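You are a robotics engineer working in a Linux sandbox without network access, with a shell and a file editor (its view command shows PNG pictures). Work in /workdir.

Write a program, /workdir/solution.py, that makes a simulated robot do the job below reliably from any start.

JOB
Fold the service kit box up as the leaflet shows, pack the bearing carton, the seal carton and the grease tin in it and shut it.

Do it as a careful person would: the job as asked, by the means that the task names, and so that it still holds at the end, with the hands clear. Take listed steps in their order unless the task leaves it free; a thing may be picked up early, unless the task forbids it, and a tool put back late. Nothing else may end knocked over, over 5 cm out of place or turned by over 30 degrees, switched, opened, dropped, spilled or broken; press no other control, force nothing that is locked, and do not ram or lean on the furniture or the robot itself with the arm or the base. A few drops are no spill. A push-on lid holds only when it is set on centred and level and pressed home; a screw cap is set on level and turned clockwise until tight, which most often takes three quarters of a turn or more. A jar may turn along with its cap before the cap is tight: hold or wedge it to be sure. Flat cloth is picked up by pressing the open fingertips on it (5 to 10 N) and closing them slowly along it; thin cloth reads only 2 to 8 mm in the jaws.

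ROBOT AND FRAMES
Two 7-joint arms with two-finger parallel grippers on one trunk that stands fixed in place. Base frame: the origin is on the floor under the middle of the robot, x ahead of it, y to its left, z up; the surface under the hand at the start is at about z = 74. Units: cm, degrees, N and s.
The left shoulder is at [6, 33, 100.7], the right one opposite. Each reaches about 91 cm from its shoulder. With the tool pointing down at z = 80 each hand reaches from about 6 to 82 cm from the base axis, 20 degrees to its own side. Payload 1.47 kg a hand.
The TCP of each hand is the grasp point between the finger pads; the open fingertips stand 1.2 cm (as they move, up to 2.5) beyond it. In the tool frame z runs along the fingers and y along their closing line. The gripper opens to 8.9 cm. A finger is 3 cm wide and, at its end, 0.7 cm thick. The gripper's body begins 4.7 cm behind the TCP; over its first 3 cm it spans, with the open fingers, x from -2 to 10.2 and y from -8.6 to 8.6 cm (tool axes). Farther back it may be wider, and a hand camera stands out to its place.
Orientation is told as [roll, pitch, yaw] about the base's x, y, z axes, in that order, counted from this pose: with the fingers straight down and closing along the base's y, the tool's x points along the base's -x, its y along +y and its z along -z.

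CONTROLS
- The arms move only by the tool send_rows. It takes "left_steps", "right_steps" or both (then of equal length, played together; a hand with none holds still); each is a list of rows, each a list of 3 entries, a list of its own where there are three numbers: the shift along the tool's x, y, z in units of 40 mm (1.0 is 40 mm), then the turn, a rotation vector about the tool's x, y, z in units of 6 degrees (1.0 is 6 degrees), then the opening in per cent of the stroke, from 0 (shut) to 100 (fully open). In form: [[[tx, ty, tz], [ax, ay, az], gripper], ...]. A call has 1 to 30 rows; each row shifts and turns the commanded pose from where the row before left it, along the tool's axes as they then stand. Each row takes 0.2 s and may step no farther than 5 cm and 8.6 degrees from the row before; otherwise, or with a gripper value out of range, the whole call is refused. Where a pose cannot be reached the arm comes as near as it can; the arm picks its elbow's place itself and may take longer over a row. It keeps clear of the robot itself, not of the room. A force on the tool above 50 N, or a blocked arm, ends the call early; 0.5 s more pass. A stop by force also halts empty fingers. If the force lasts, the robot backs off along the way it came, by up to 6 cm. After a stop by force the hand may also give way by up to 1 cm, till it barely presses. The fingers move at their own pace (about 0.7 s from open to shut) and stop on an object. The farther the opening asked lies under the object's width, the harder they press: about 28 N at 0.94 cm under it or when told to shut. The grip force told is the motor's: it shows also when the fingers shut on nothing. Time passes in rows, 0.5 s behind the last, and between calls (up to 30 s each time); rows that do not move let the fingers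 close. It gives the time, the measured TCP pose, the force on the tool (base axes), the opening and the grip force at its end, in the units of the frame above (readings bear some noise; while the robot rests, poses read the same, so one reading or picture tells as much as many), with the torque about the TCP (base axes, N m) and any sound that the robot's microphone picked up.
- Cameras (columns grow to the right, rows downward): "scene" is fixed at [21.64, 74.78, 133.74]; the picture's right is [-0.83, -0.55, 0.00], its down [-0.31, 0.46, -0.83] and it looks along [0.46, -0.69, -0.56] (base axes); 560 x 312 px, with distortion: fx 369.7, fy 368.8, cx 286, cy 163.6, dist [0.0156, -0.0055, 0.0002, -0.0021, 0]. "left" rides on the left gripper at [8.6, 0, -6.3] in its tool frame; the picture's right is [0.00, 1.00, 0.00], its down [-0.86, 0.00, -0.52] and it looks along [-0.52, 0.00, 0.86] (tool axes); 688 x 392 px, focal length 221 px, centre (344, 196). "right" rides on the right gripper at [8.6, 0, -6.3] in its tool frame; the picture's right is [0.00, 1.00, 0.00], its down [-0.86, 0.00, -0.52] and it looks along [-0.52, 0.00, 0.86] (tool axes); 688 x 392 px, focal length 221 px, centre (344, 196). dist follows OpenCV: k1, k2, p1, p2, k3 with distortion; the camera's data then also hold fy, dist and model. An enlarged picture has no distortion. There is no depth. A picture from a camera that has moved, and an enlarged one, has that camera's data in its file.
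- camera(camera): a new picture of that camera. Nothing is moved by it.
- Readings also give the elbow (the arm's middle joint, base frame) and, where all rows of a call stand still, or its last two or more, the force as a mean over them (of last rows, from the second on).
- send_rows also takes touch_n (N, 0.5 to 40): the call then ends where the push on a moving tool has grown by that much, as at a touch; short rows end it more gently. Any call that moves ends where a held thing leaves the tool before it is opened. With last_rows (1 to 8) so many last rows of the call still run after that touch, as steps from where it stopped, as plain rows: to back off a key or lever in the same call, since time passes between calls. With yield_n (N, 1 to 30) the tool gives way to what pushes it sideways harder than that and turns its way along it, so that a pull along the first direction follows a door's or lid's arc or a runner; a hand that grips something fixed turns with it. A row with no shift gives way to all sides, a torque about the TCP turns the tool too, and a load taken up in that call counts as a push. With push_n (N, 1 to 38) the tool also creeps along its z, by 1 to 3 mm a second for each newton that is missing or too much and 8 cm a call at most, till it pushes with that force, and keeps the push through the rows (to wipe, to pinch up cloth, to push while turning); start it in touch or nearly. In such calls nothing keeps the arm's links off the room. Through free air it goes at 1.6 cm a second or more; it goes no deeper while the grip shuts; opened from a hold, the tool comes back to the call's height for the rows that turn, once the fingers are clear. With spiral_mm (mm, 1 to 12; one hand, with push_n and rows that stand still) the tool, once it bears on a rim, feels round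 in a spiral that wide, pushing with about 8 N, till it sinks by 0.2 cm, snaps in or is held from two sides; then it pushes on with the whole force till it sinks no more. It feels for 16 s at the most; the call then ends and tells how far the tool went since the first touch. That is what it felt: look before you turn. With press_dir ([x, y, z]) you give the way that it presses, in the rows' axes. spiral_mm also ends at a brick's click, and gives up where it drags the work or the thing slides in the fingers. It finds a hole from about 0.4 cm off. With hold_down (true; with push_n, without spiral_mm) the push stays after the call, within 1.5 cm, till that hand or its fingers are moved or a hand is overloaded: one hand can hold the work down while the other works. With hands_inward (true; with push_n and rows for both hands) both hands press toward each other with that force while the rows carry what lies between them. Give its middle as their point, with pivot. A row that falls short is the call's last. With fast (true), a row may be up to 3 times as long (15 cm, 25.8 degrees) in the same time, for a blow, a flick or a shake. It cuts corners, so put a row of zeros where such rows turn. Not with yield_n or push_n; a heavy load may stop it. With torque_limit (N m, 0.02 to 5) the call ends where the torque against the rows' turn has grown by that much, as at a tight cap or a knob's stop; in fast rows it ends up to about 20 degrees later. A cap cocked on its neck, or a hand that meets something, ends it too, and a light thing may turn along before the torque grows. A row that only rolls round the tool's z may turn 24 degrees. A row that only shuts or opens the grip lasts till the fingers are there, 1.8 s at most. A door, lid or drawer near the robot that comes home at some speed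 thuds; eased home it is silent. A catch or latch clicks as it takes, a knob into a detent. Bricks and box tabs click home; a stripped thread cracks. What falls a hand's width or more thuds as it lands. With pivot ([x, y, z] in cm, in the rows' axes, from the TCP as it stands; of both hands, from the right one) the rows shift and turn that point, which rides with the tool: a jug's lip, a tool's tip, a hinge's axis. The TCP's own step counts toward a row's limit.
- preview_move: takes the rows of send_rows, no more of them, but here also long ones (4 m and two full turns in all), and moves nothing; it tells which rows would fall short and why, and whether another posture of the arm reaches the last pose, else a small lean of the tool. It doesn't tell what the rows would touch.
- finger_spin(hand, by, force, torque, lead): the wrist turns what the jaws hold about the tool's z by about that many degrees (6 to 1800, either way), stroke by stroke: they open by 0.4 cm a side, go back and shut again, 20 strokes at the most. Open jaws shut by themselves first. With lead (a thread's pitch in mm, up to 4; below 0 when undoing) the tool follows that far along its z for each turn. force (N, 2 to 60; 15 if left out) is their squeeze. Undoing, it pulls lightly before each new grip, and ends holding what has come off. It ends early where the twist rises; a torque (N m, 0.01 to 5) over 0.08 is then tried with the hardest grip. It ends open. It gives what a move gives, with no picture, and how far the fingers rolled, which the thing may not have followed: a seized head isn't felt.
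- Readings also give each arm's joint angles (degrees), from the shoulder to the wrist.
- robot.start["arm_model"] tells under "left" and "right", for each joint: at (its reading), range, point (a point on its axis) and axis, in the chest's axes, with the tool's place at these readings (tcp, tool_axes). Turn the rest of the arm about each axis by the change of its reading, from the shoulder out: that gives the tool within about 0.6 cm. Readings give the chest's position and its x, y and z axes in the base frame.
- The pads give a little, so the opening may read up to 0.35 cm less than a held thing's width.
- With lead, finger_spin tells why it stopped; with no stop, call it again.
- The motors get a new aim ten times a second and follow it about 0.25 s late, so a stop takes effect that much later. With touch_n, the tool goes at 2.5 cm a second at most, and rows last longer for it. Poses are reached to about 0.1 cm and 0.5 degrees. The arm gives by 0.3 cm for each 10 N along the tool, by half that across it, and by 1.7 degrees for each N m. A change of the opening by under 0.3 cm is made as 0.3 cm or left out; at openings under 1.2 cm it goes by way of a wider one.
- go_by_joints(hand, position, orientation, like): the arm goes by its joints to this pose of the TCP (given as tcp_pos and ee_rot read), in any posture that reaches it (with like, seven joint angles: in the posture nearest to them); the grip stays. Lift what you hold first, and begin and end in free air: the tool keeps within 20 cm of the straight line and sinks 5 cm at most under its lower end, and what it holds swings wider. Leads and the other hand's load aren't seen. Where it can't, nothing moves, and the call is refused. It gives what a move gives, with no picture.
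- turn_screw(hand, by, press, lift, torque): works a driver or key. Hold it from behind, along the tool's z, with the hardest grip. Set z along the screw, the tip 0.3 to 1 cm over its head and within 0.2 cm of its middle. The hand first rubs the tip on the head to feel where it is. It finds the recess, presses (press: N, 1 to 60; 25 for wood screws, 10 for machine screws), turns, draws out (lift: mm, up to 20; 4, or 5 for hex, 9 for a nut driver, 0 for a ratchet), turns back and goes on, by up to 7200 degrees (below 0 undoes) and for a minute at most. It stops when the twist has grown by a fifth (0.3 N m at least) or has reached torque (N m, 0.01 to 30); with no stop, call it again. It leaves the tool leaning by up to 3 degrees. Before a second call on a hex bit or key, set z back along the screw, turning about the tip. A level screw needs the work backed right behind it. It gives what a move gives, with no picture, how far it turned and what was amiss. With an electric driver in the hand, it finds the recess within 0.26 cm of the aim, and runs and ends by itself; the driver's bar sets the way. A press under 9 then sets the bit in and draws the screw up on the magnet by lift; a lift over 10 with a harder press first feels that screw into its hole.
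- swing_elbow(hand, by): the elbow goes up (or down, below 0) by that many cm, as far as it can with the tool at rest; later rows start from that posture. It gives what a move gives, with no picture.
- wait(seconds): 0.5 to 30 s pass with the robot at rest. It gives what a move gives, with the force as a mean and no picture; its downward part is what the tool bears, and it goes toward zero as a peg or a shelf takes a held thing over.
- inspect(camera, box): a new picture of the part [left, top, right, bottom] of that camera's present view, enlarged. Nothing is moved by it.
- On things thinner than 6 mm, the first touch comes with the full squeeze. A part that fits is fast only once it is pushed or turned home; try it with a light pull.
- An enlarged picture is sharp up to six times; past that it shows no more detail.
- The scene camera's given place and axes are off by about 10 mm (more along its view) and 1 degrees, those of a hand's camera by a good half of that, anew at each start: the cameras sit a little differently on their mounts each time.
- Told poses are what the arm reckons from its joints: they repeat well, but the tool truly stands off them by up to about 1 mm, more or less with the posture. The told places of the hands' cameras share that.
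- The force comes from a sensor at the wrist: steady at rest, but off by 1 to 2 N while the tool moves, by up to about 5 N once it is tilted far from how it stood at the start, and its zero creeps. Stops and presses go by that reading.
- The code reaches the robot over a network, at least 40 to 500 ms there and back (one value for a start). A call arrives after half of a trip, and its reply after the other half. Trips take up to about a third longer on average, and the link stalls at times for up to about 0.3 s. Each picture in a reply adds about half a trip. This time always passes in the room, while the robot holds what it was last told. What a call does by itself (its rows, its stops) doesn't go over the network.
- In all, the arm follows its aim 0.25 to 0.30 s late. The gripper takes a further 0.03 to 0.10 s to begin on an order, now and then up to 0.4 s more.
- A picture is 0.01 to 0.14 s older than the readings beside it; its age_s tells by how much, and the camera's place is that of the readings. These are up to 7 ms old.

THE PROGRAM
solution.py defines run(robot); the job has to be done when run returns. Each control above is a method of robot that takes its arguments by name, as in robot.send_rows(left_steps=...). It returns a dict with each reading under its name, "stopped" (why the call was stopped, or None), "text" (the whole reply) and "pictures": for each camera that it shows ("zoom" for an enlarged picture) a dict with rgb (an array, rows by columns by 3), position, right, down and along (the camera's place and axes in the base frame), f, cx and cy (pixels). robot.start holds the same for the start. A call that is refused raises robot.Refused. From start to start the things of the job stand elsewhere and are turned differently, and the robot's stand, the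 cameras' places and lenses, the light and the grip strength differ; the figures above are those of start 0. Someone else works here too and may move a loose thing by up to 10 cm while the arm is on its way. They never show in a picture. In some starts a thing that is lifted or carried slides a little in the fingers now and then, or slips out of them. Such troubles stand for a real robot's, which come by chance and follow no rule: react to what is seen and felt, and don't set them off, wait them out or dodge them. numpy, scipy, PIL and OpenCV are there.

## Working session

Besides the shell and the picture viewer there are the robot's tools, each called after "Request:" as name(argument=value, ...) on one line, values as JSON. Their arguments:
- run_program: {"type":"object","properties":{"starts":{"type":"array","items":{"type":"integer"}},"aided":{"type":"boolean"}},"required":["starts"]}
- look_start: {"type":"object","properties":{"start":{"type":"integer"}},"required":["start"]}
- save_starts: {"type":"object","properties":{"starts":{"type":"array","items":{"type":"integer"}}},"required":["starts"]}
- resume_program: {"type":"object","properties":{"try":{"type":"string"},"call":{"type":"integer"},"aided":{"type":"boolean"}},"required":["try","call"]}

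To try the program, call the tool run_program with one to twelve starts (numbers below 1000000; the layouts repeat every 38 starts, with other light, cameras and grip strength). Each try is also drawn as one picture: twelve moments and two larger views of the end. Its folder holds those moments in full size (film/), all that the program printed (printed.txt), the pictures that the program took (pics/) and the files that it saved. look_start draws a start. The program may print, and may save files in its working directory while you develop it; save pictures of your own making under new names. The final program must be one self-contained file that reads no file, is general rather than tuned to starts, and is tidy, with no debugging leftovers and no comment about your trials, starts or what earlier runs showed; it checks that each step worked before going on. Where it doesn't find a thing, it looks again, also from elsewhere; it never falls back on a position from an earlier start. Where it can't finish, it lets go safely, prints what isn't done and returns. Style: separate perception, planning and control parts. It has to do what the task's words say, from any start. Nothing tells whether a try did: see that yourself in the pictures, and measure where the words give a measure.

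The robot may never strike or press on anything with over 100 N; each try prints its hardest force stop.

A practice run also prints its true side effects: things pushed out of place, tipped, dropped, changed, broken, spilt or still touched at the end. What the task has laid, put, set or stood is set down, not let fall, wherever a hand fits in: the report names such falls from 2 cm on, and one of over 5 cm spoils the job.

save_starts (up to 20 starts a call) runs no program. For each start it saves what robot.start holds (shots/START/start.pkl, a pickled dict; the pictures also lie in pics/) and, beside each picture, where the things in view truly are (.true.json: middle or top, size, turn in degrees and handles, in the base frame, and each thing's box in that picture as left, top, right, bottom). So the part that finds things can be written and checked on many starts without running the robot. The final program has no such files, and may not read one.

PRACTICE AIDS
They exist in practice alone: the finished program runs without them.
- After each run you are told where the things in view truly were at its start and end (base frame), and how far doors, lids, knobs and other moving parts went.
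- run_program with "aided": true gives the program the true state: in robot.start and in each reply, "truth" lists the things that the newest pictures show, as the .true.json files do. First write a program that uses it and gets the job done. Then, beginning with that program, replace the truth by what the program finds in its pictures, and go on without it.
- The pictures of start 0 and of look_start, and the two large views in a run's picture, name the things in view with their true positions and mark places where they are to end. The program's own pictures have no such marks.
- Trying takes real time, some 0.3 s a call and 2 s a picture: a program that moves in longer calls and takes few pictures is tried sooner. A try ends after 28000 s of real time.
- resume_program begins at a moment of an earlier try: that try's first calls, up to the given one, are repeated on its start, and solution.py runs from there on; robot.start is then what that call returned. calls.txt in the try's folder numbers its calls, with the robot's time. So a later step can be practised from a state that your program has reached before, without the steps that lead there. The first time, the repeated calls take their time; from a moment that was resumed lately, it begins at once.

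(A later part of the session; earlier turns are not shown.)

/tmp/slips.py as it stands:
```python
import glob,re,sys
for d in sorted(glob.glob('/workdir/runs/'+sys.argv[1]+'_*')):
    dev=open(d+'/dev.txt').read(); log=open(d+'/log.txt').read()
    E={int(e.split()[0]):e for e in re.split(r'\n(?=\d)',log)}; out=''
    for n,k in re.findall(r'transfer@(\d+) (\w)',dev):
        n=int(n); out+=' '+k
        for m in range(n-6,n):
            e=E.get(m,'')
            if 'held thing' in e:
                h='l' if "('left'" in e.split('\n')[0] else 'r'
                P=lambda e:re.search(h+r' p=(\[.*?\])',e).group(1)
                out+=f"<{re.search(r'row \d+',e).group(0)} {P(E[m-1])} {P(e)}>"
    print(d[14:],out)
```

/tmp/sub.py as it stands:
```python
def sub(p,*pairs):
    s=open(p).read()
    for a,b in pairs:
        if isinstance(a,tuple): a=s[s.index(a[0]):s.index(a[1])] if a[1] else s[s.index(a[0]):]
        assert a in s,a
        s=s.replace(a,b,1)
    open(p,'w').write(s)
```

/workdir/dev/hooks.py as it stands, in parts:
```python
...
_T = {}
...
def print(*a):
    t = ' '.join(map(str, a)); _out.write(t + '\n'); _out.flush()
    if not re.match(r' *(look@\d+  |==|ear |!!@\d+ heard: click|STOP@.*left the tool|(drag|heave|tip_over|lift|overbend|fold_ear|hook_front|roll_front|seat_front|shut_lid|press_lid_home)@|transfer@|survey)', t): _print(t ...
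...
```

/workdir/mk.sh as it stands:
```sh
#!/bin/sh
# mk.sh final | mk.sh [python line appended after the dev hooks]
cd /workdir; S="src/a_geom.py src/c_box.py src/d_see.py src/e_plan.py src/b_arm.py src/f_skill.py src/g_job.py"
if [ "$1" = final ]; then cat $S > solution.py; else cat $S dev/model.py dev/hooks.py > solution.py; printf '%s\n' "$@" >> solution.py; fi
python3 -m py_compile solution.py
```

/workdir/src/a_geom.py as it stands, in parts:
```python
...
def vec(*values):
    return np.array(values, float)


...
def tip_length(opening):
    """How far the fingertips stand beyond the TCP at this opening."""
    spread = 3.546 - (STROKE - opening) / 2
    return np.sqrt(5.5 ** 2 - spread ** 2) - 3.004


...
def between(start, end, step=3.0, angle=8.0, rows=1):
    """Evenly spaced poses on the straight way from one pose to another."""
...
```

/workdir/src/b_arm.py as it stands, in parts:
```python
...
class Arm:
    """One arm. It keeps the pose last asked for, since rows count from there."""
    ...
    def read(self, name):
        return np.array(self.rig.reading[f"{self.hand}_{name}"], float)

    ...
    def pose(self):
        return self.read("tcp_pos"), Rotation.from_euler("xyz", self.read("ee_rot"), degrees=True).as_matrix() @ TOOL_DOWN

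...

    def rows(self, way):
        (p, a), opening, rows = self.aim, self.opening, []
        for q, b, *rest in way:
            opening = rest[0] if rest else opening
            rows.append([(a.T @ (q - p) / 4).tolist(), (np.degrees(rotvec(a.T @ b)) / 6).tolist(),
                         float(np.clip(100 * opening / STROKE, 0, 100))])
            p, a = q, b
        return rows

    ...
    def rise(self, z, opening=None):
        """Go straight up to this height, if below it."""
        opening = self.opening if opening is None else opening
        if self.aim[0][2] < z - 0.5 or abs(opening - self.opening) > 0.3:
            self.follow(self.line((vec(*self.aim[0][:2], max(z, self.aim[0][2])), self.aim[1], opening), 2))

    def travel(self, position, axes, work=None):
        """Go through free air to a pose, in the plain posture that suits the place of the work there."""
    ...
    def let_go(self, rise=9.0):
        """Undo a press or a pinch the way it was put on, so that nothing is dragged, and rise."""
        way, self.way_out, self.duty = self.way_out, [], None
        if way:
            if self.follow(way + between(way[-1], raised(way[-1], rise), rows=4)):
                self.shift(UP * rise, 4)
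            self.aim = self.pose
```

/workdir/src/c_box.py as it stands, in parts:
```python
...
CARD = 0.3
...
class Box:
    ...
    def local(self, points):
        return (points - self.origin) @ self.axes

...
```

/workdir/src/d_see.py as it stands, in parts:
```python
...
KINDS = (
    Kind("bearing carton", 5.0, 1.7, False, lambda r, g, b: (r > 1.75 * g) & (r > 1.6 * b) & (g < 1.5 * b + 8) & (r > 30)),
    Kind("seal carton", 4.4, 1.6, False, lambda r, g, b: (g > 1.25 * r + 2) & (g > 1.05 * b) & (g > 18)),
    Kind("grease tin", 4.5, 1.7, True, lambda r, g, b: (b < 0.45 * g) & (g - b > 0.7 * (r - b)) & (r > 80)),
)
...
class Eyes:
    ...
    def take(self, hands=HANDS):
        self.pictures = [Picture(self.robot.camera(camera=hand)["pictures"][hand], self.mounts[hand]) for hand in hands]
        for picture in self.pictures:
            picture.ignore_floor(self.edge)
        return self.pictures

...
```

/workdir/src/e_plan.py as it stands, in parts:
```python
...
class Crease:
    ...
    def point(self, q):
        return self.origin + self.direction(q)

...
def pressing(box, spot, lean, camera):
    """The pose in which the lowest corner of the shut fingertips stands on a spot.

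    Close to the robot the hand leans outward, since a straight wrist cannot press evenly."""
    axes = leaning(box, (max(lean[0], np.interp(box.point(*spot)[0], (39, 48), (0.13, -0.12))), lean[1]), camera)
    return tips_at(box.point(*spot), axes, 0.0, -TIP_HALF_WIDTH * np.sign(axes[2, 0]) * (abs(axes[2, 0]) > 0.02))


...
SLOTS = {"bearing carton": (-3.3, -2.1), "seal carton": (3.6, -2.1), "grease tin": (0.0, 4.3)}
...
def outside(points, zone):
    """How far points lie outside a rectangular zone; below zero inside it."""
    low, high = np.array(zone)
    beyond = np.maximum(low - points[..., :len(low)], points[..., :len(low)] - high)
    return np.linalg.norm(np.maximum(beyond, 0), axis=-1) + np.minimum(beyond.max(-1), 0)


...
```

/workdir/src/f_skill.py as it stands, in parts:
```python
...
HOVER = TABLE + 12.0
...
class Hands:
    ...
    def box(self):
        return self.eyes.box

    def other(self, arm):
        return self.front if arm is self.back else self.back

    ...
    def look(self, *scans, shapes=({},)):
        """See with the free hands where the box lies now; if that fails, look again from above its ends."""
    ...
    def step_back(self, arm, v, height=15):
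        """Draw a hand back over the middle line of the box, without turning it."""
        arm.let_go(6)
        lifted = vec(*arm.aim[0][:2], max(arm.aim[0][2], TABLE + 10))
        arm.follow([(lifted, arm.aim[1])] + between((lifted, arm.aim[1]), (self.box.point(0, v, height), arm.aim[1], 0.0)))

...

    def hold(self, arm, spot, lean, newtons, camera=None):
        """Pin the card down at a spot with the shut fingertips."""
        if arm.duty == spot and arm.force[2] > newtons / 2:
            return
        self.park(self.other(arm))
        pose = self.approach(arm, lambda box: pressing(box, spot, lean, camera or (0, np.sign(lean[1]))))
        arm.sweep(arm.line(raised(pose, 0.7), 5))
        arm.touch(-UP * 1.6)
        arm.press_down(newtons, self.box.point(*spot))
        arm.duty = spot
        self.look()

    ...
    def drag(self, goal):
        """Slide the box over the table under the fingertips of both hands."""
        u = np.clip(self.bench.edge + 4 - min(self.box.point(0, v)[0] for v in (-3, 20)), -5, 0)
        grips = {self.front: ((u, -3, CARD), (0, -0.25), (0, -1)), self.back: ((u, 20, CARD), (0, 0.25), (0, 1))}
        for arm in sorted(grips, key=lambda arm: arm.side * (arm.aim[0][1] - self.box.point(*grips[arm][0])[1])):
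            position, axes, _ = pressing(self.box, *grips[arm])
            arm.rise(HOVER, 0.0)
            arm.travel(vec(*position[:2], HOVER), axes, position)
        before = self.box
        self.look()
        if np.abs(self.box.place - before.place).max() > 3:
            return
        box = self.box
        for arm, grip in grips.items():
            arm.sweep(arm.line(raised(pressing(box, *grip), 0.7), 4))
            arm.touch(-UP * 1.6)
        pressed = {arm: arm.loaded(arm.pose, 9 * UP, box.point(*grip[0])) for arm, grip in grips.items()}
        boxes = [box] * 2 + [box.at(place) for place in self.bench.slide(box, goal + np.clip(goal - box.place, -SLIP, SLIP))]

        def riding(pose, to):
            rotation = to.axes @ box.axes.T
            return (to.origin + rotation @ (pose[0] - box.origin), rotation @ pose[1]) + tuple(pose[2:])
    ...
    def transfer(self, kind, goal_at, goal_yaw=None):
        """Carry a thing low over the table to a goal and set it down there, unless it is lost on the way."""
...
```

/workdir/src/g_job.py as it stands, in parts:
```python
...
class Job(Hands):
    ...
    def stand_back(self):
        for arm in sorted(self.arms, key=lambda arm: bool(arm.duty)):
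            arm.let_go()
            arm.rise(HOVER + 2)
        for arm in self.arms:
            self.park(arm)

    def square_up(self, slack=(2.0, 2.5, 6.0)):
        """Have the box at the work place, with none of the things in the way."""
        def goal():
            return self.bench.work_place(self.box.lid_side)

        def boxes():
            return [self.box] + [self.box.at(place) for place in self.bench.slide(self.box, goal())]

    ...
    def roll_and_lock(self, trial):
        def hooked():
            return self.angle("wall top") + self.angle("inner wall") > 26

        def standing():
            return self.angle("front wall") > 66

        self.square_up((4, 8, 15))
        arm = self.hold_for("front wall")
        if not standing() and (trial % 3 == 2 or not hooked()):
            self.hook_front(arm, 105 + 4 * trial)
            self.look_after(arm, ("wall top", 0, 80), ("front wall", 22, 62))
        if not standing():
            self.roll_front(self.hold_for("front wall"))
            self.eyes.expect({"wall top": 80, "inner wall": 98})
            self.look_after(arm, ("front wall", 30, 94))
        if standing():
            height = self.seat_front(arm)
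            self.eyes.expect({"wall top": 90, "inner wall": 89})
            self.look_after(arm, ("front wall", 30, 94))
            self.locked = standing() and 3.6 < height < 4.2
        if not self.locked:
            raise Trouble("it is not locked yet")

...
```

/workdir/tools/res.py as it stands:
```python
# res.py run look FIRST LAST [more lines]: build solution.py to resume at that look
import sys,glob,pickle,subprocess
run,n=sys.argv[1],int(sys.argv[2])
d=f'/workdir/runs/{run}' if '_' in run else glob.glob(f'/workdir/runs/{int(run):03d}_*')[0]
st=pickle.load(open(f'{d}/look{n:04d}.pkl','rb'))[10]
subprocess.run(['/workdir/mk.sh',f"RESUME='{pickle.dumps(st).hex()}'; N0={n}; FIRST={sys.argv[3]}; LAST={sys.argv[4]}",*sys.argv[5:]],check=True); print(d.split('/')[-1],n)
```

View /workdir/v/m.png

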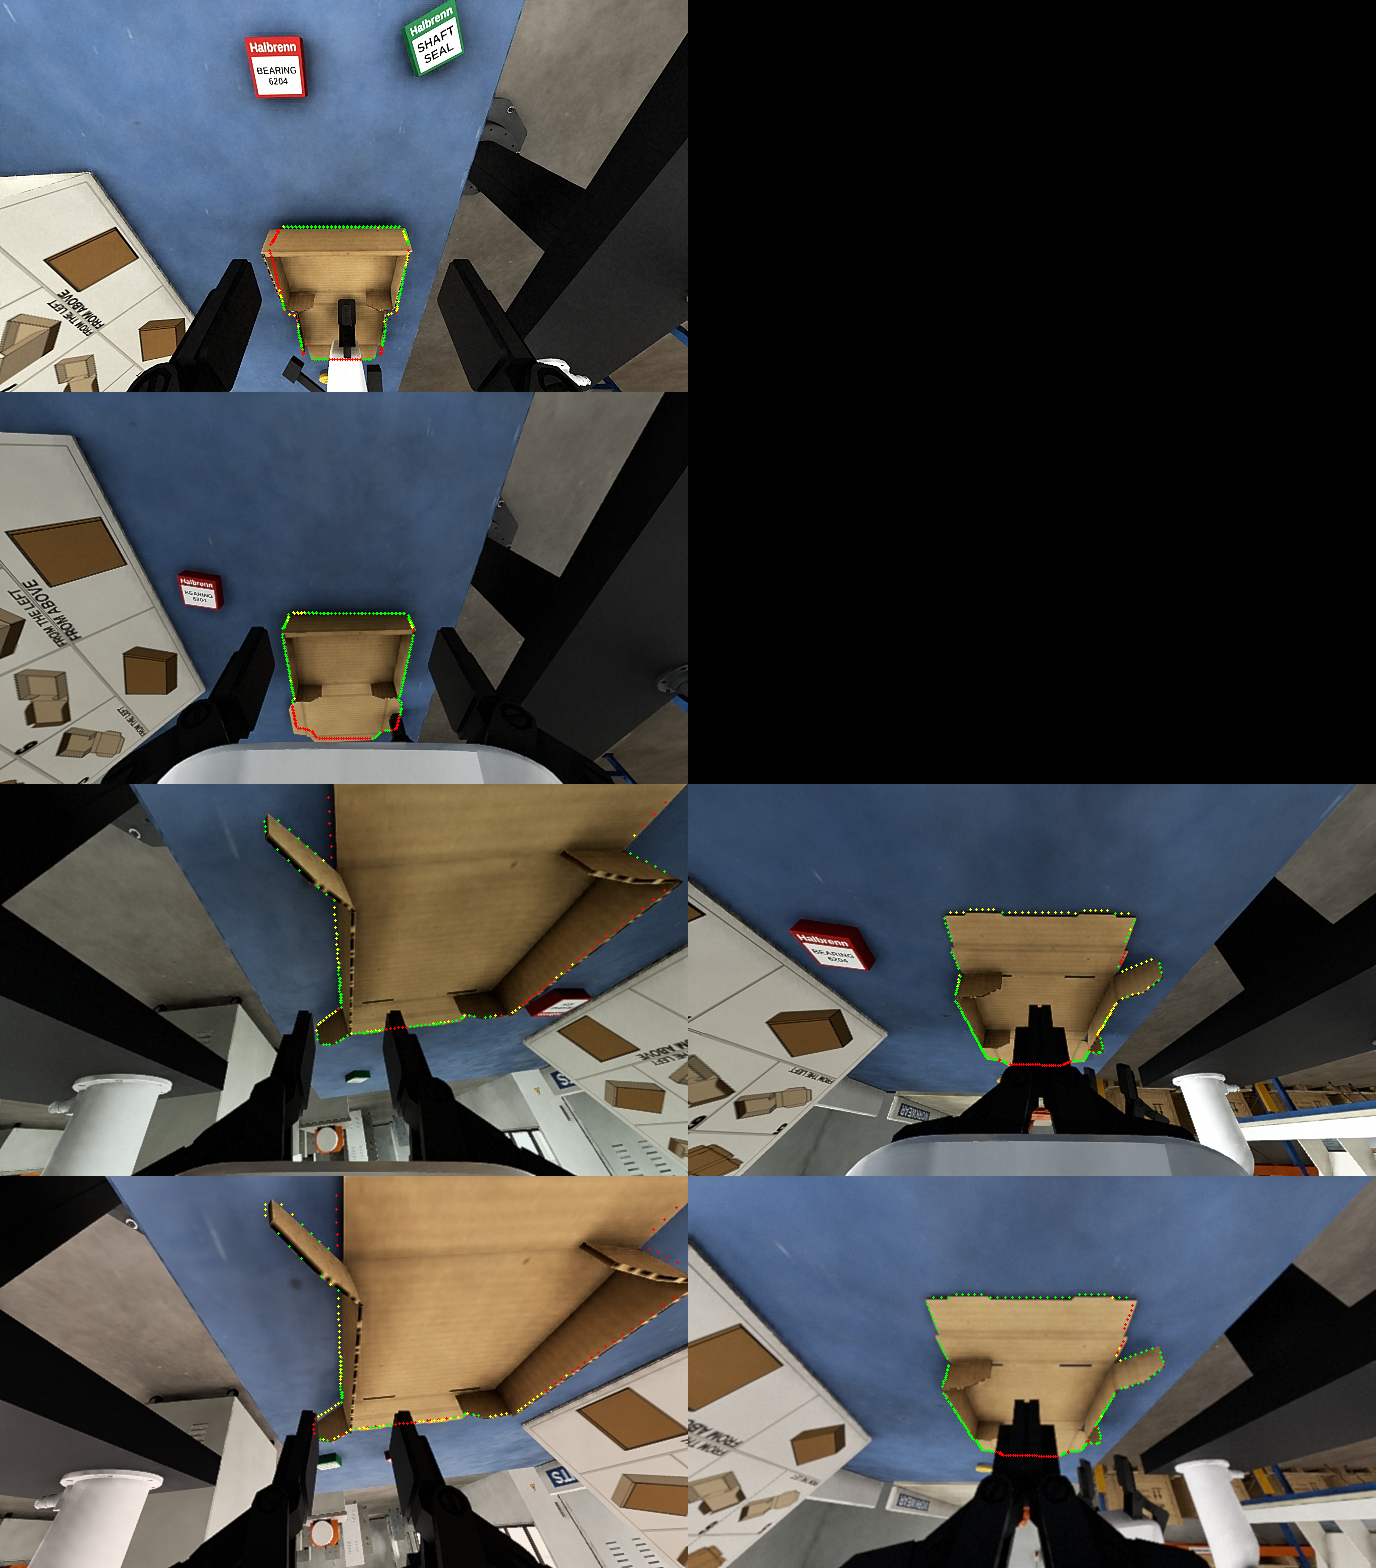

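```bash
cd /workdir && cat > /tmp/e6.py <<'E'
exec(open('/tmp/sub.py').read())
sub('/workdir/src/g_job.py',("standing() and 3.6 < height < 4.2\n","standing() and 3.6 < height < 4.2 and bool(self.rig.clicks or trial)\n"))
sub('/workdir/src/f_skill.py',
(("        arm.let_go()\n        for _ in range(3):","    def hold("),'''        arm.let_go()
        for looks_left in (2, 1, 0):
            position, axes, opening = pose_at(self.box)
            arm.rise(height, opening)
            arm.travel(vec(*position[:2], max(position[2] + 5, height)), axes, position)
            if looks_left and not self.other(arm).way_out:
                self.look()
            if arm.over(pose_at(self.box)):
                break
        return pose_at(self.box)

'''),
(("        for arm in sorted(grips, key","        box = self.box\n        for arm, grip in grips.items():"),'''        for looks_left in (1, 0):
            for arm in sorted(grips, key=lambda arm: arm.side * (arm.aim[0][1] - self.box.point(*grips[arm][0])[1])):
                position, axes, _ = pressing(self.box, *grips[arm])
                arm.rise(HOVER, 0.0)
                arm.travel(vec(*position[:2], HOVER), axes, position)
            if looks_left:
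                self.look()
            if all(arm.over(pressing(self.box, *grip)) for arm, grip in grips.items()):
                break
'''))
sub('/workdir/src/b_arm.py',("    def rows(self, way):",'''    def over(self, pose):
        return np.linalg.norm((pose[0] - self.aim[0])[:2]) < 2.5

    def rows(self, way):'''))
E
python3 /tmp/e6.py; sed -n '/== fold the back/,$p' runs/065_start12/dev.txt; python3 /tmp/slips.py 065; ls runs/065_start12/look05*; tail -3 runs/065_start12/calls.txt; cat tools/th.py
```

```text
== fold the back wall @437 t=843.7
drag@460  | fS=90 nS=90 fFE=90 nFE=90 fBE=82 nBE=84 FW=89 WT=91 IW=88 fW=100 nW=101 FL=44 [52.8 -5.4  0.8]
tip_over@478 BW 60  | BW=20 
  look@486  (475, 4) [ 0.09 -0.   -0.24] BW=20/20 fW=104/100 FL=35/44
  look@490  (291, 20) [ 0.08 -0.04 -0.16] FL=35/44
seat_front@500 4.08 | fS=89 nS=90 fFE=90 nFE=90 fBE=82 nBE=84 FW=89 WT=91 IW=88 BW=20 fW=100 nW=101 FL=44 
== pack the cartons and the tin @503 t=957.6
transfer@513 b 1  |  
  look@518  (394, 4) [ 0.09 -0.11 -0.35] FL=36/44
transfer@532 s 1  |  
  look@537  (394, 7) [ 0.1  -0.12 -0.32] FL=37/44
transfer@550 g 1  |  
  look@555  (399, 4) [ 0.11 -0.12 -0.26] FL=37/44
== shut the lid @555 t=1064.7
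  look@558  (362, 25) [ 0.12 -0.   -0.28] FL=37/44
shut_lid@583  | fS=89 nS=90 fFE=90 nFE=90 fBE=89 nBE=89 FW=89 WT=91 IW=88 BW=89 LID=94 fW=100 nW=101 FL=96 
press_lid_home@587 3.58 | fS=89 nS=90 fFE=90 nFE=90 fBE=89 nBE=89 FW=89 WT=91 IW=88 BW=89 LID=94 fW=100 nW=101 FL=85 
  look@594  (396, 6) [ 0.06 -0.13 -0.11] BW=86/88 LID=94/94
The box is folded, packed and shut.
end fS=89 nS=90 fFE=90 nFE=90 fBE=89 nBE=89 FW=89 WT=91 IW=88 BW=88 LID=94 fW=100 nW=101 FL=85 cpu 47
065_start11  g b s g
065_start12  b s g
065_start13  b s g
065_start14  g b s g
065_start17  s g
065_start2  s b s g
065_start20  b b s g
065_start3  g b s g g
065_start5  g b s s g<row 12 [61.88, 36.3, 77.06] [69.07, 26.98, 79.5]> g
065_start6  g b s g
065_start7  b<row 10 [62.31, -24.83, 76.65] [65.92, -33.58, 79.19]> b s b s g
065_start8  s b s g<row 22 [59.9, 35.18, 77.04] [71.27, 23.48, 79.46]> g
runs/065_start12/look0518.pkl
runs/065_start12/look0537.pkl
runs/065_start12/look0555.pkl
runs/065_start12/look0558.pkl
runs/065_start12/look0594.pkl
592 1141.0 s go_by_joints
593 1141.2 s camera
594 1141.5 s camera
exec(open('/workdir/tools/ov.py').read().split("if __name__")[0])
def pics(run,calls):
    d=rundir(run); fs=sorted((x for x in glob.glob(d+'/pics/*.png') if 'scene' not in x and '000_' not in x.split('/')[-1][:4]),key=lambda x:int(x.split('/')[-1].split('_')[0]))
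    cams=[int(l.split()[0]) for l in open(d+'/calls.txt') if l.split()[-1]=='camera']
    M=pickle.load(open(sorted(glob.glob(d+'/look*'))[0],'rb'))[3]
    return [load(f,M['left' if 'left' in f else 'right']) for f in (fs[cams.index(c)] for c in calls)]
if __name__=='__main__':
  ims=[]
  for p in pics(sys.argv[1],list(map(int,sys.argv[2:]))):
    im=p.rgb.astype(np.uint8)[:,:,::-1].copy(); out=[]
    for k in KINDS:
        t=find_thing(k,[p]); out.append(None if t is None else t.foot.round(1).tolist())
        if t: cv2.polylines(im,[cv2.convexHull(np.rint(p.project(t.corners())).astype(np.int32))],True,(255,0,255),1)
    print(out); ims.append(im)
  ims+=[ims[0]*0]*(len(ims)%2)
  cv2.imwrite('/workdir/v/m.png',np.vstack([np.hstack(ims[i:i+2]) for i in range(0,len(ims),2)]))
```

```bash
cd /workdir && cat > dev/drop.py <<'E'
def _drops(j, plan):
    kinds = {k.name[0]: k for k in KINDS}
    plain = Arm.follow
    for key, offset in plan:
        kind = kinds[key]
        def follow(arm, way, heed_grip=False, **o):
            if not heed_grip: return plain(arm, way, **o)
            way = [p for a, b in zip([arm.aim] + way, way) for p in between(a, b, 1.25, 8.4)]
            d = [outside(j.box.local(p[0] + p[1][:, 2] * tip_length(4.6)), ((-9.15, -7.8), (9.15, 8.15))) for p in way]
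            i = next(i for i, x in enumerate(d) if x < offset)
            print('drop', key, offset, round(d[i], 1), j.box.local(way[i][0]).round(1))
            return plain(arm, way[:i] + [p[:2] + (kind.width + 0.9,) for p in way[i:i + 2]] + [way[i + 1][:2]] * 2)
        Arm.follow = follow
        try: j.transfer(kind, lambda thing, others: j.box.point(*SLOTS[kind.name], CARD), j.box.place[2])
        except Trouble as t: print('T', t)
        Arm.follow = plain
        j.stand_back(); j.step_back(j.front, -6, 20); j.eyes.take()
        t = _T.get(kind.name); print('truth', j.eyes.robot.n, t and {k: v for k, v in t.items() if k != 'box'}, t and j.box.local(np.array(t['centre'])).round(1))
E
python3 tools/res.py 065_start12 490 6 6 "$(cat dev/drop.py)" "SETUP = lambda j: (j.stand_back(), j.look(), _drops(j, [('b', 1.0), ('s', 0.3), ('g', 0.5)]))"
```

```text
065_start12 490
```

Request:
resume_program(try="065_start12", call=490, aided=true)

```text
start 12: the program ran to its end; ended at 1121 s after 90 calls; force stops 0; side effects: bearing carton was let fall 2 cm into its place; seal carton was let fall 4 cm into its place; grease tin was let fall 3 cm into its place; picture: runs/066_start12/film.png
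truly, at the start (base frame, cm): service kit box middle [57.6, -11.1, 74.1], turned 1.0 degrees; bearing carton middle [56.0, -36.1, 74.8], turned -64.0 degrees; service kit box inside top [57.6, -10.9, 74.3], turned 1.0 degrees; seal carton middle [41.7, -34.8, 74.8], turned 13.0 degrees; grease tin middle [67.4, 34.2, 74.9], turned -62.0 degrees; service kit box left lid wing middle [47.1, 8.6, 74.1], turned to 0.0 degrees (shut 90.0, open 0.0); service kit box left back ear middle [46.4, -1.3, 74.1], turned to 0.0 degrees (shut 90.0, open 0.0); service kit box lid middle [57.3, 8.5, 74.1], turned to 0.0 degrees (shut 90.0, open 0.0); service kit box back wall middle [57.4, -1.0, 74.1], turned to -0.0 degrees (shut 90.0, open 0.0); service kit box left side middle [46.6, -11.3, 74.1], turned to 0.0 degrees (shut 90.0, open 0.0); service kit box lid flap middle [57.1, 17.6, 74.1], turned to 0.0 degrees (shut 90.0, open 0.0); service kit box right lid wing middle [67.4, 9.0, 74.1], turned to 0.0 degrees (shut 90.0, open 0.0); service kit box right back ear middle [68.5, -0.9, 74.1], turned to 0.0 degrees (shut 90.0, open 0.0); service kit box left front ear middle [46.8, -21.5, 74.1], turned to 0.0 degrees (shut 90.0, open 0.0); service kit box right side middle [68.7, -10.9, 74.1], turned to 0.0 degrees (shut 90.0, open 0.0); service kit box front wall middle [57.8, -21.2, 74.1], turned to -0.0 degrees (shut 90.0, open 0.0)
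truly, at the end (base frame, cm): service kit box middle [54.0, -1.9, 74.1], turned 4.0 degrees; bearing carton middle [53.8, -11.3, 76.5], turned 92.0 degrees; service kit box inside top [54.0, -1.8, 74.3], turned 4.0 degrees; seal carton middle [52.0, -15.1, 74.8], turned -18.0 degrees; grease tin middle [61.6, -0.7, 76.5], turned -85.0 degrees; service kit box lid flap middle [52.1, 24.9, 81.8], turned to 43.9 degrees (shut 90.0, open 0.0); service kit box wall top middle [54.5, -9.8, 77.9], turned to 90.8 degrees (shut 90.0, open 0.0); service kit box front wall middle [54.6, -10.1, 76.1], turned to 89.2 degrees (shut 90.0, open 0.0); service kit box inner wall middle [54.5, -9.4, 76.1], turned to 88.1 degrees (shut 90.0, open 0.0); service kit box lid middle [52.7, 17.0, 78.0], turned to -1.1 degrees (shut 90.0, open 0.0); service kit box right lid wing middle [61.1, 17.4, 79.4], turned to 100.1 degrees (shut 90.0, open 0.0); service kit box left lid wing middle [44.3, 16.2, 79.4], turned to 101.3 degrees (shut 90.0, open 0.0); service kit box left side middle [44.9, -2.6, 76.1], turned to 90.3 degrees (shut 90.0, open 0.0); service kit box right side middle [63.1, -1.3, 76.1], turned to 89.2 degrees (shut 90.0, open 0.0); service kit box left back ear middle [46.5, 5.6, 76.0], turned to 84.1 degrees (shut 90.0, open 0.0); service kit box right back ear middle [60.4, 6.7, 76.1], turned to 81.9 degrees (shut 90.0, open 0.0)
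truly, parts that move: service kit box left lid wing turns from 90 (shut) to 0 (open) degrees: 0 at the start, -0.1 to 172 on the way, 101.3 at the end; service kit box left back ear turns from 90 (shut) to 0 (open) degrees: 0 at the start, -78.9 to 158.8 on the way, 84.1 at the end; service kit box lid turns from 90 (shut) to 0 (open) degrees: 0 at the start, -1.1 to 3.6 on the way, -1.1 at the end; service kit box back wall turns from 90 (shut) to 0 (open) degrees: -0 at the start, -1.6 to 57.6 on the way, 20.2 at the end; service kit box left side turns from 90 (shut) to 0 (open) degrees: 0 at the start, 0 to 160.9 on the way, 90.3 at the end; service kit box lid flap turns from 90 (shut) to 0 (open) degrees: 0 at the start, -0.1 to 89.2 on the way, 43.9 at the end; service kit box right lid wing turns from 90 (shut) to 0 (open) degrees: 0 at the start, -0.1 to 172 on the way, 100.1 at the end; service kit box right back ear turns from 90 (shut) to 0 (open) degrees: 0 at the start, -78.9 to 159.3 on the way, 81.9 at the end
drop b 1.0 -0.0 [-2.1 -7.8  7.3]
T the bearing carton was not found
truth 527 {'name': 'bearing carton', 'centre': [51.3, -16.0, 76.5], 'size': [5.0, 5.0, 1.7], 'yaw': -90.0, 'tilt': 90, 'foot_top_z': [74.0, 79.0]} [ -
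drop s 0.3 -0.5 [ 0.7 -7.3  7.3]
truth 545 {'name': 'seal carton', 'centre': [52.0, -15.1, 74.8], 'size': [4.4, 4.4, 1.6], 'yaw': -18.0, 'tilt': 0, 'foot_top_z': [74.0, 75.6]} [-1.1 -
drop g 0.5 -0.3 [8.4 4.4 7.6]
T the grease tin was not found
truth 580 {'name': 'grease tin', 'centre': [61.6, -0.7, 76.5], 'size': [4.5, 4.5, 1.7], 'yaw': -85.0, 'tilt': 88, 'foot_top_z': [73.4, 79.6]} [8.7 4.7
The box is folded, packed and shut.
end fS=89 nS=90 fFE=90 nFE=90 fBE=82 nBE=84 FW=89 WT=91 IW=88 BW=20 fW=100 nW=101 FL=44 cpu 15
```

```bash
cd /workdir; cat runs/066_start12/dev.txt | cut -c1-250; ls runs/066_start12/pics | tail -50 | tr '\n' ' '; tail -8 runs/066_start12/calls.txt; python3 - <<'E'
import cv2,glob,numpy as np
fs=sorted((f for f in glob.glob('/workdir/runs/066_start12/pics/*.png') if 'scene' not in f),key=lambda x:int(x.split('/')[-1].split('_')[0]))
ims=[cv2.imread(f) for f in fs[-8:]]
cv2.imwrite('/workdir/v/m.png',np.vstack([np.hstack(ims[i:i+2]) for i in range(0,8,2)]))
E
```

```text
  look@495  (480, 10) [ 0.1  -0.03 -0.32] FL=34/44
drop b 1.0 -0.0 [-2.1 -7.8  7.3]
T the bearing carton was not found
truth 527 {'name': 'bearing carton', 'centre': [51.3, -16.0, 76.5], 'size': [5.0, 5.0, 1.7], 'yaw': -90.0, 'tilt': 90, 'foot_top_z': [74.0, 79.0]} [ -1.8 -10.5   2.5]
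drop s 0.3 -0.5 [ 0.7 -7.3  7.3]
transfer@540 s 1  |  
truth 545 {'name': 'seal carton', 'centre': [52.0, -15.1, 74.8], 'size': [4.4, 4.4, 1.6], 'yaw': -18.0, 'tilt': 0, 'foot_top_z': [74.0, 75.6]} [-1.1 -9.6  0.8]
drop g 0.5 -0.3 [8.4 4.4 7.6]
T the grease tin was not found
truth 580 {'name': 'grease tin', 'centre': [61.6, -0.7, 76.5], 'size': [4.5, 4.5, 1.7], 'yaw': -85.0, 'tilt': 88, 'foot_top_z': [73.4, 79.6]} [8.7 4.7 2.5]
The box is folded, packed and shut.
end fS=89 nS=90 fFE=90 nFE=90 fBE=82 nBE=84 FW=89 WT=91 IW=88 BW=20 fW=100 nW=101 FL=44 cpu 15
567_left.json 567_left.png 568_right.json 568_right.png 571_left.json 571_left.png 572_right.json 572_right.png 575_left.json 575_left.png 576_right.json 576_right.png 580_left.json 580_left.png 581_right.json 581_right.png 584_right.json 584_right.png 587_right.json 587_right.png 595_right.json 595_right.png 599_left.json 599_left.png 600_right.json 600_right.png 604_left.json 604_left.png 612_left.json 612_left.png 618_left.json 618_left.png 619_right.json 619_right.png 622_left.json 622_left.png 623_right.json 623_right.png 626_left.json 626_left.png 627_right.json 627_right.png 630_left.json 630_left.png 631_right.json 631_right.png 635_left.json 635_left.png 636_right.json 636_right.png 573 1105.7 s go_by_joints
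574 1105.8 s camera
575 1106.1 s camera
576 1112.5 s go_by_joints
577 1118.5 s go_by_joints
578 1120.5 s send_rows
579 1120.6 s camera
580 1120.9 s camera
```

View /workdir/v/m.png

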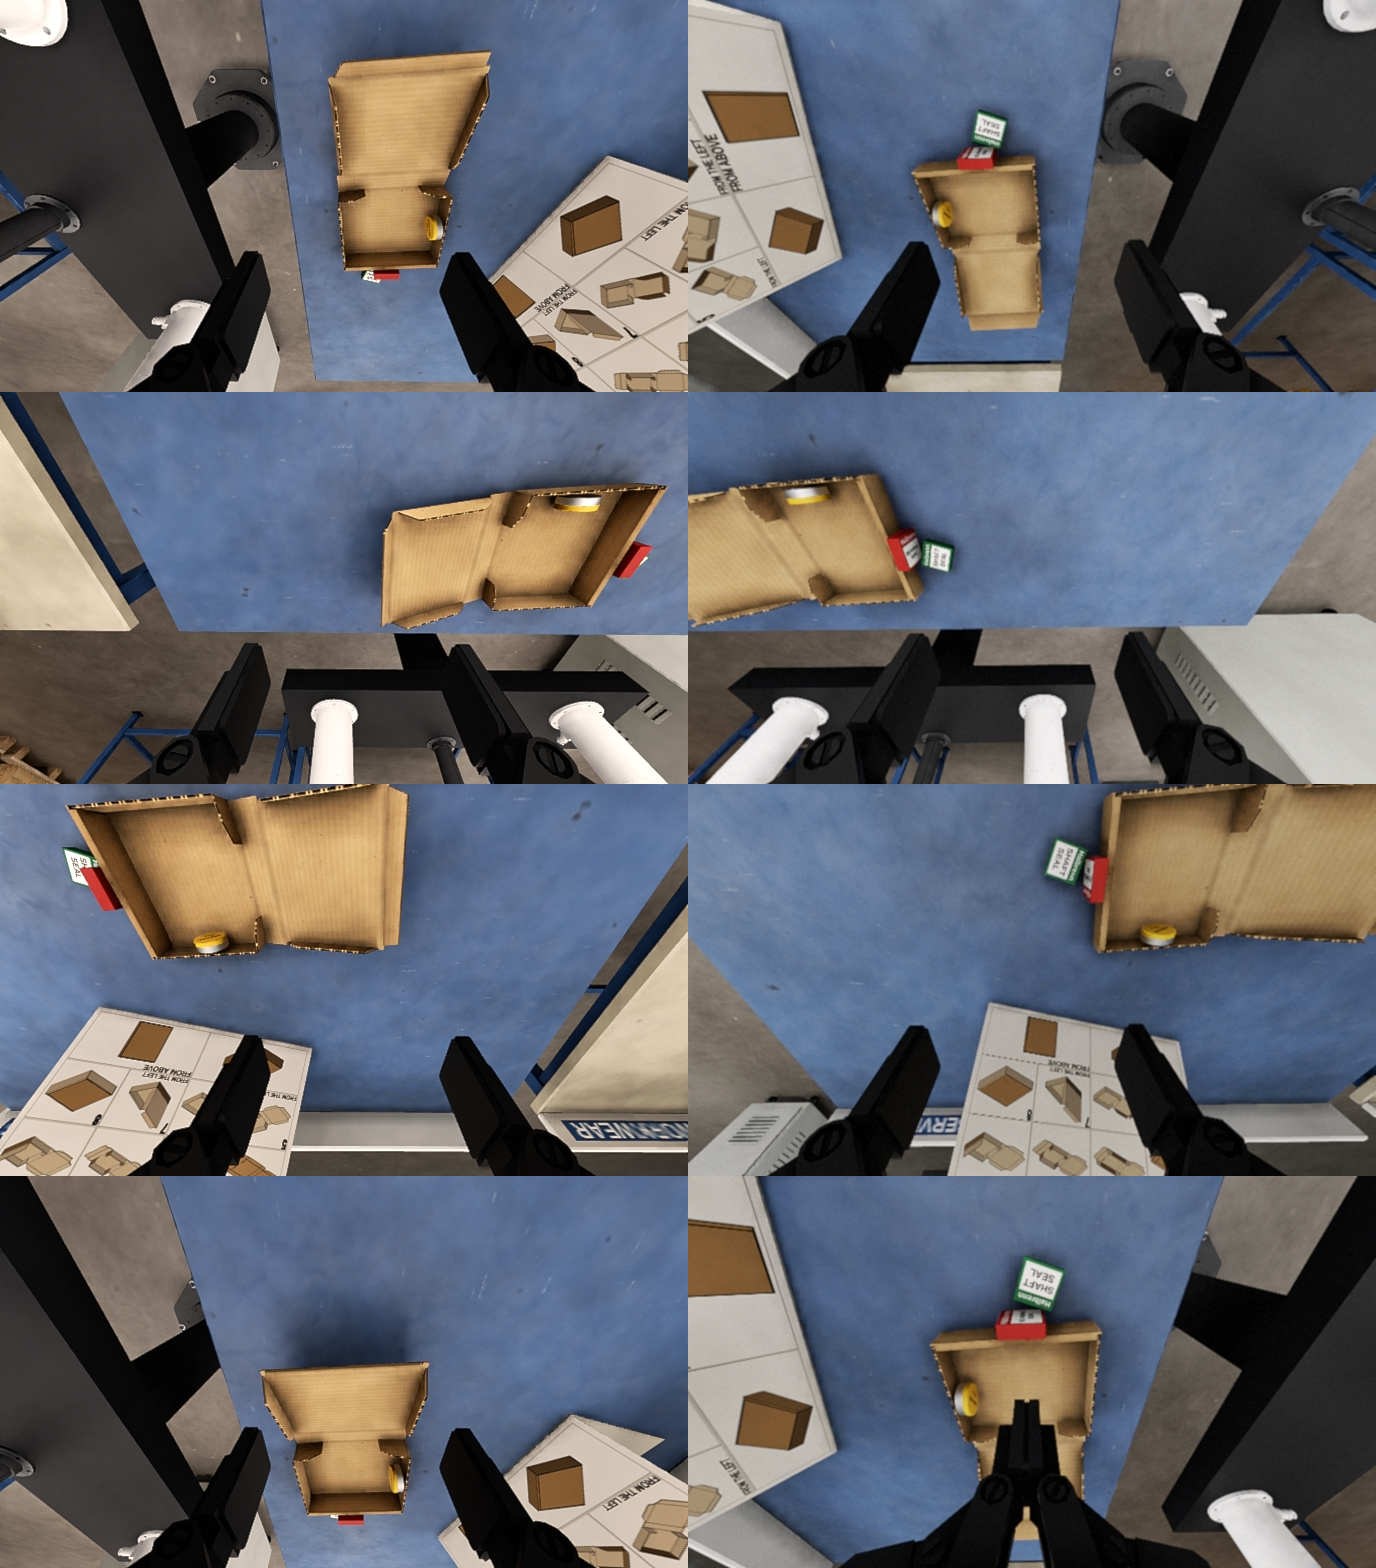

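```bash
cd /workdir && python3 /tmp/slips.py '06[2-5]' | grep '<'; grep -h "let fall\|dropped" runs/06[2-5]*/printed.txt | head; ls runs/065_start12
```

```text
062_start4  b b s g b s<row 12 [76.18, -27.78, 76.97] [73.67, -13.74, 79.32]> s g<row 16 [65.93, 46.0, 76.66] [59.67, 21.28, 81.37]> g
063_start53  b<row 11 [42.72, -38.0, 76.54] [41.92, -25.32, 79.14]> b s
063_start61  b s s g g b<row 14 [56.08, -36.08, 76.58] [58.86, -20.09, 79.13]> b s g<row 13 [36.01, 36.42, 76.91] [39.27, 18.95, 81.63]> g
063_start9  s g<row 6 [69.25, 13.27, 76.71] [69.18, 13.93, 79.23]> g b s g g
065_start5  g b s s g<row 12 [61.88, 36.3, 77.06] [69.07, 26.98, 79.5]> g
065_start7  b<row 10 [62.31, -24.83, 76.65] [65.92, -33.58, 79.19]> b s b s g
065_start8  s b s g<row 22 [59.9, 35.18, 77.04] [71.27, 23.48, 79.46]> g
calls.txt
dev.txt
film
film.png
log.txt
look0022.pkl
look0031.pkl
look0036.pkl
look0041.pkl
look0071.pkl
look0075.pkl
look0080.pkl
look0086.pkl
look0096.pkl
look0102.pkl
look0107.pkl
look0123.pkl
look0127.pkl
look0132.pkl
look0138.pkl
look0148.pkl
look0156.pkl
look0160.pkl
look0172.pkl
look0176.pkl
look0188.pkl
look0192.pkl
look0198.pkl
look0210.pkl
look0214.pkl
look0226.pkl
look0234.pkl
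look0238.pkl
look0243.pkl
look0259.pkl
look0263.pkl
look0268.pkl
look0274.pkl
look0279.pkl
look0297.pkl
look0310.pkl
look0318.pkl
look0322.pkl
look0327.pkl
look0343.pkl
look0347.pkl
look0352.pkl
look0368.pkl
look0372.pkl
look0377.pkl
look0393.pkl
look0397.pkl
look0402.pkl
look0408.pkl
look0417.pkl
look0423.pkl
look0431.pkl
look0437.pkl
look0445.pkl
look0451.pkl
look0460.pkl
look0465.pkl
look0470.pkl
look0486.pkl
look0490.pkl
look0518.pkl
look0537.pkl
look0555.pkl
look0558.pkl
look0594.pkl
pics
printed.txt
solution.py
table.pkl
```

```bash
cd /workdir && ls && wc -l src/*.py && cat mk.sh && ls runs | tail -20
```

```text
__pycache__
dev
mk.sh
pics
runs
shots
solution.py
src
start0
tools
v
  147 src/a_geom.py
  175 src/b_arm.py
  112 src/c_box.py
  356 src/d_see.py
  278 src/e_plan.py
  444 src/f_skill.py
  289 src/g_job.py
 1801 total
#!/bin/sh
# mk.sh final | mk.sh [python line appended after the dev hooks]
cd /workdir; S="src/a_geom.py src/c_box.py src/d_see.py src/e_plan.py src/b_arm.py src/f_skill.py src/g_job.py"
if [ "$1" = final ]; then cat $S > solution.py; else cat $S dev/model.py dev/hooks.py > solution.py; printf '%s\n' "$@" >> solution.py; fi
python3 -m py_compile solution.py
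064_start18
064_start19
064_start28
064_start30
064_start36
064_start53
064_start7
065_start11
065_start12
065_start13
065_start14
065_start17
065_start2
065_start20
065_start3
065_start5
065_start6
065_start7
065_start8
066_start12
```

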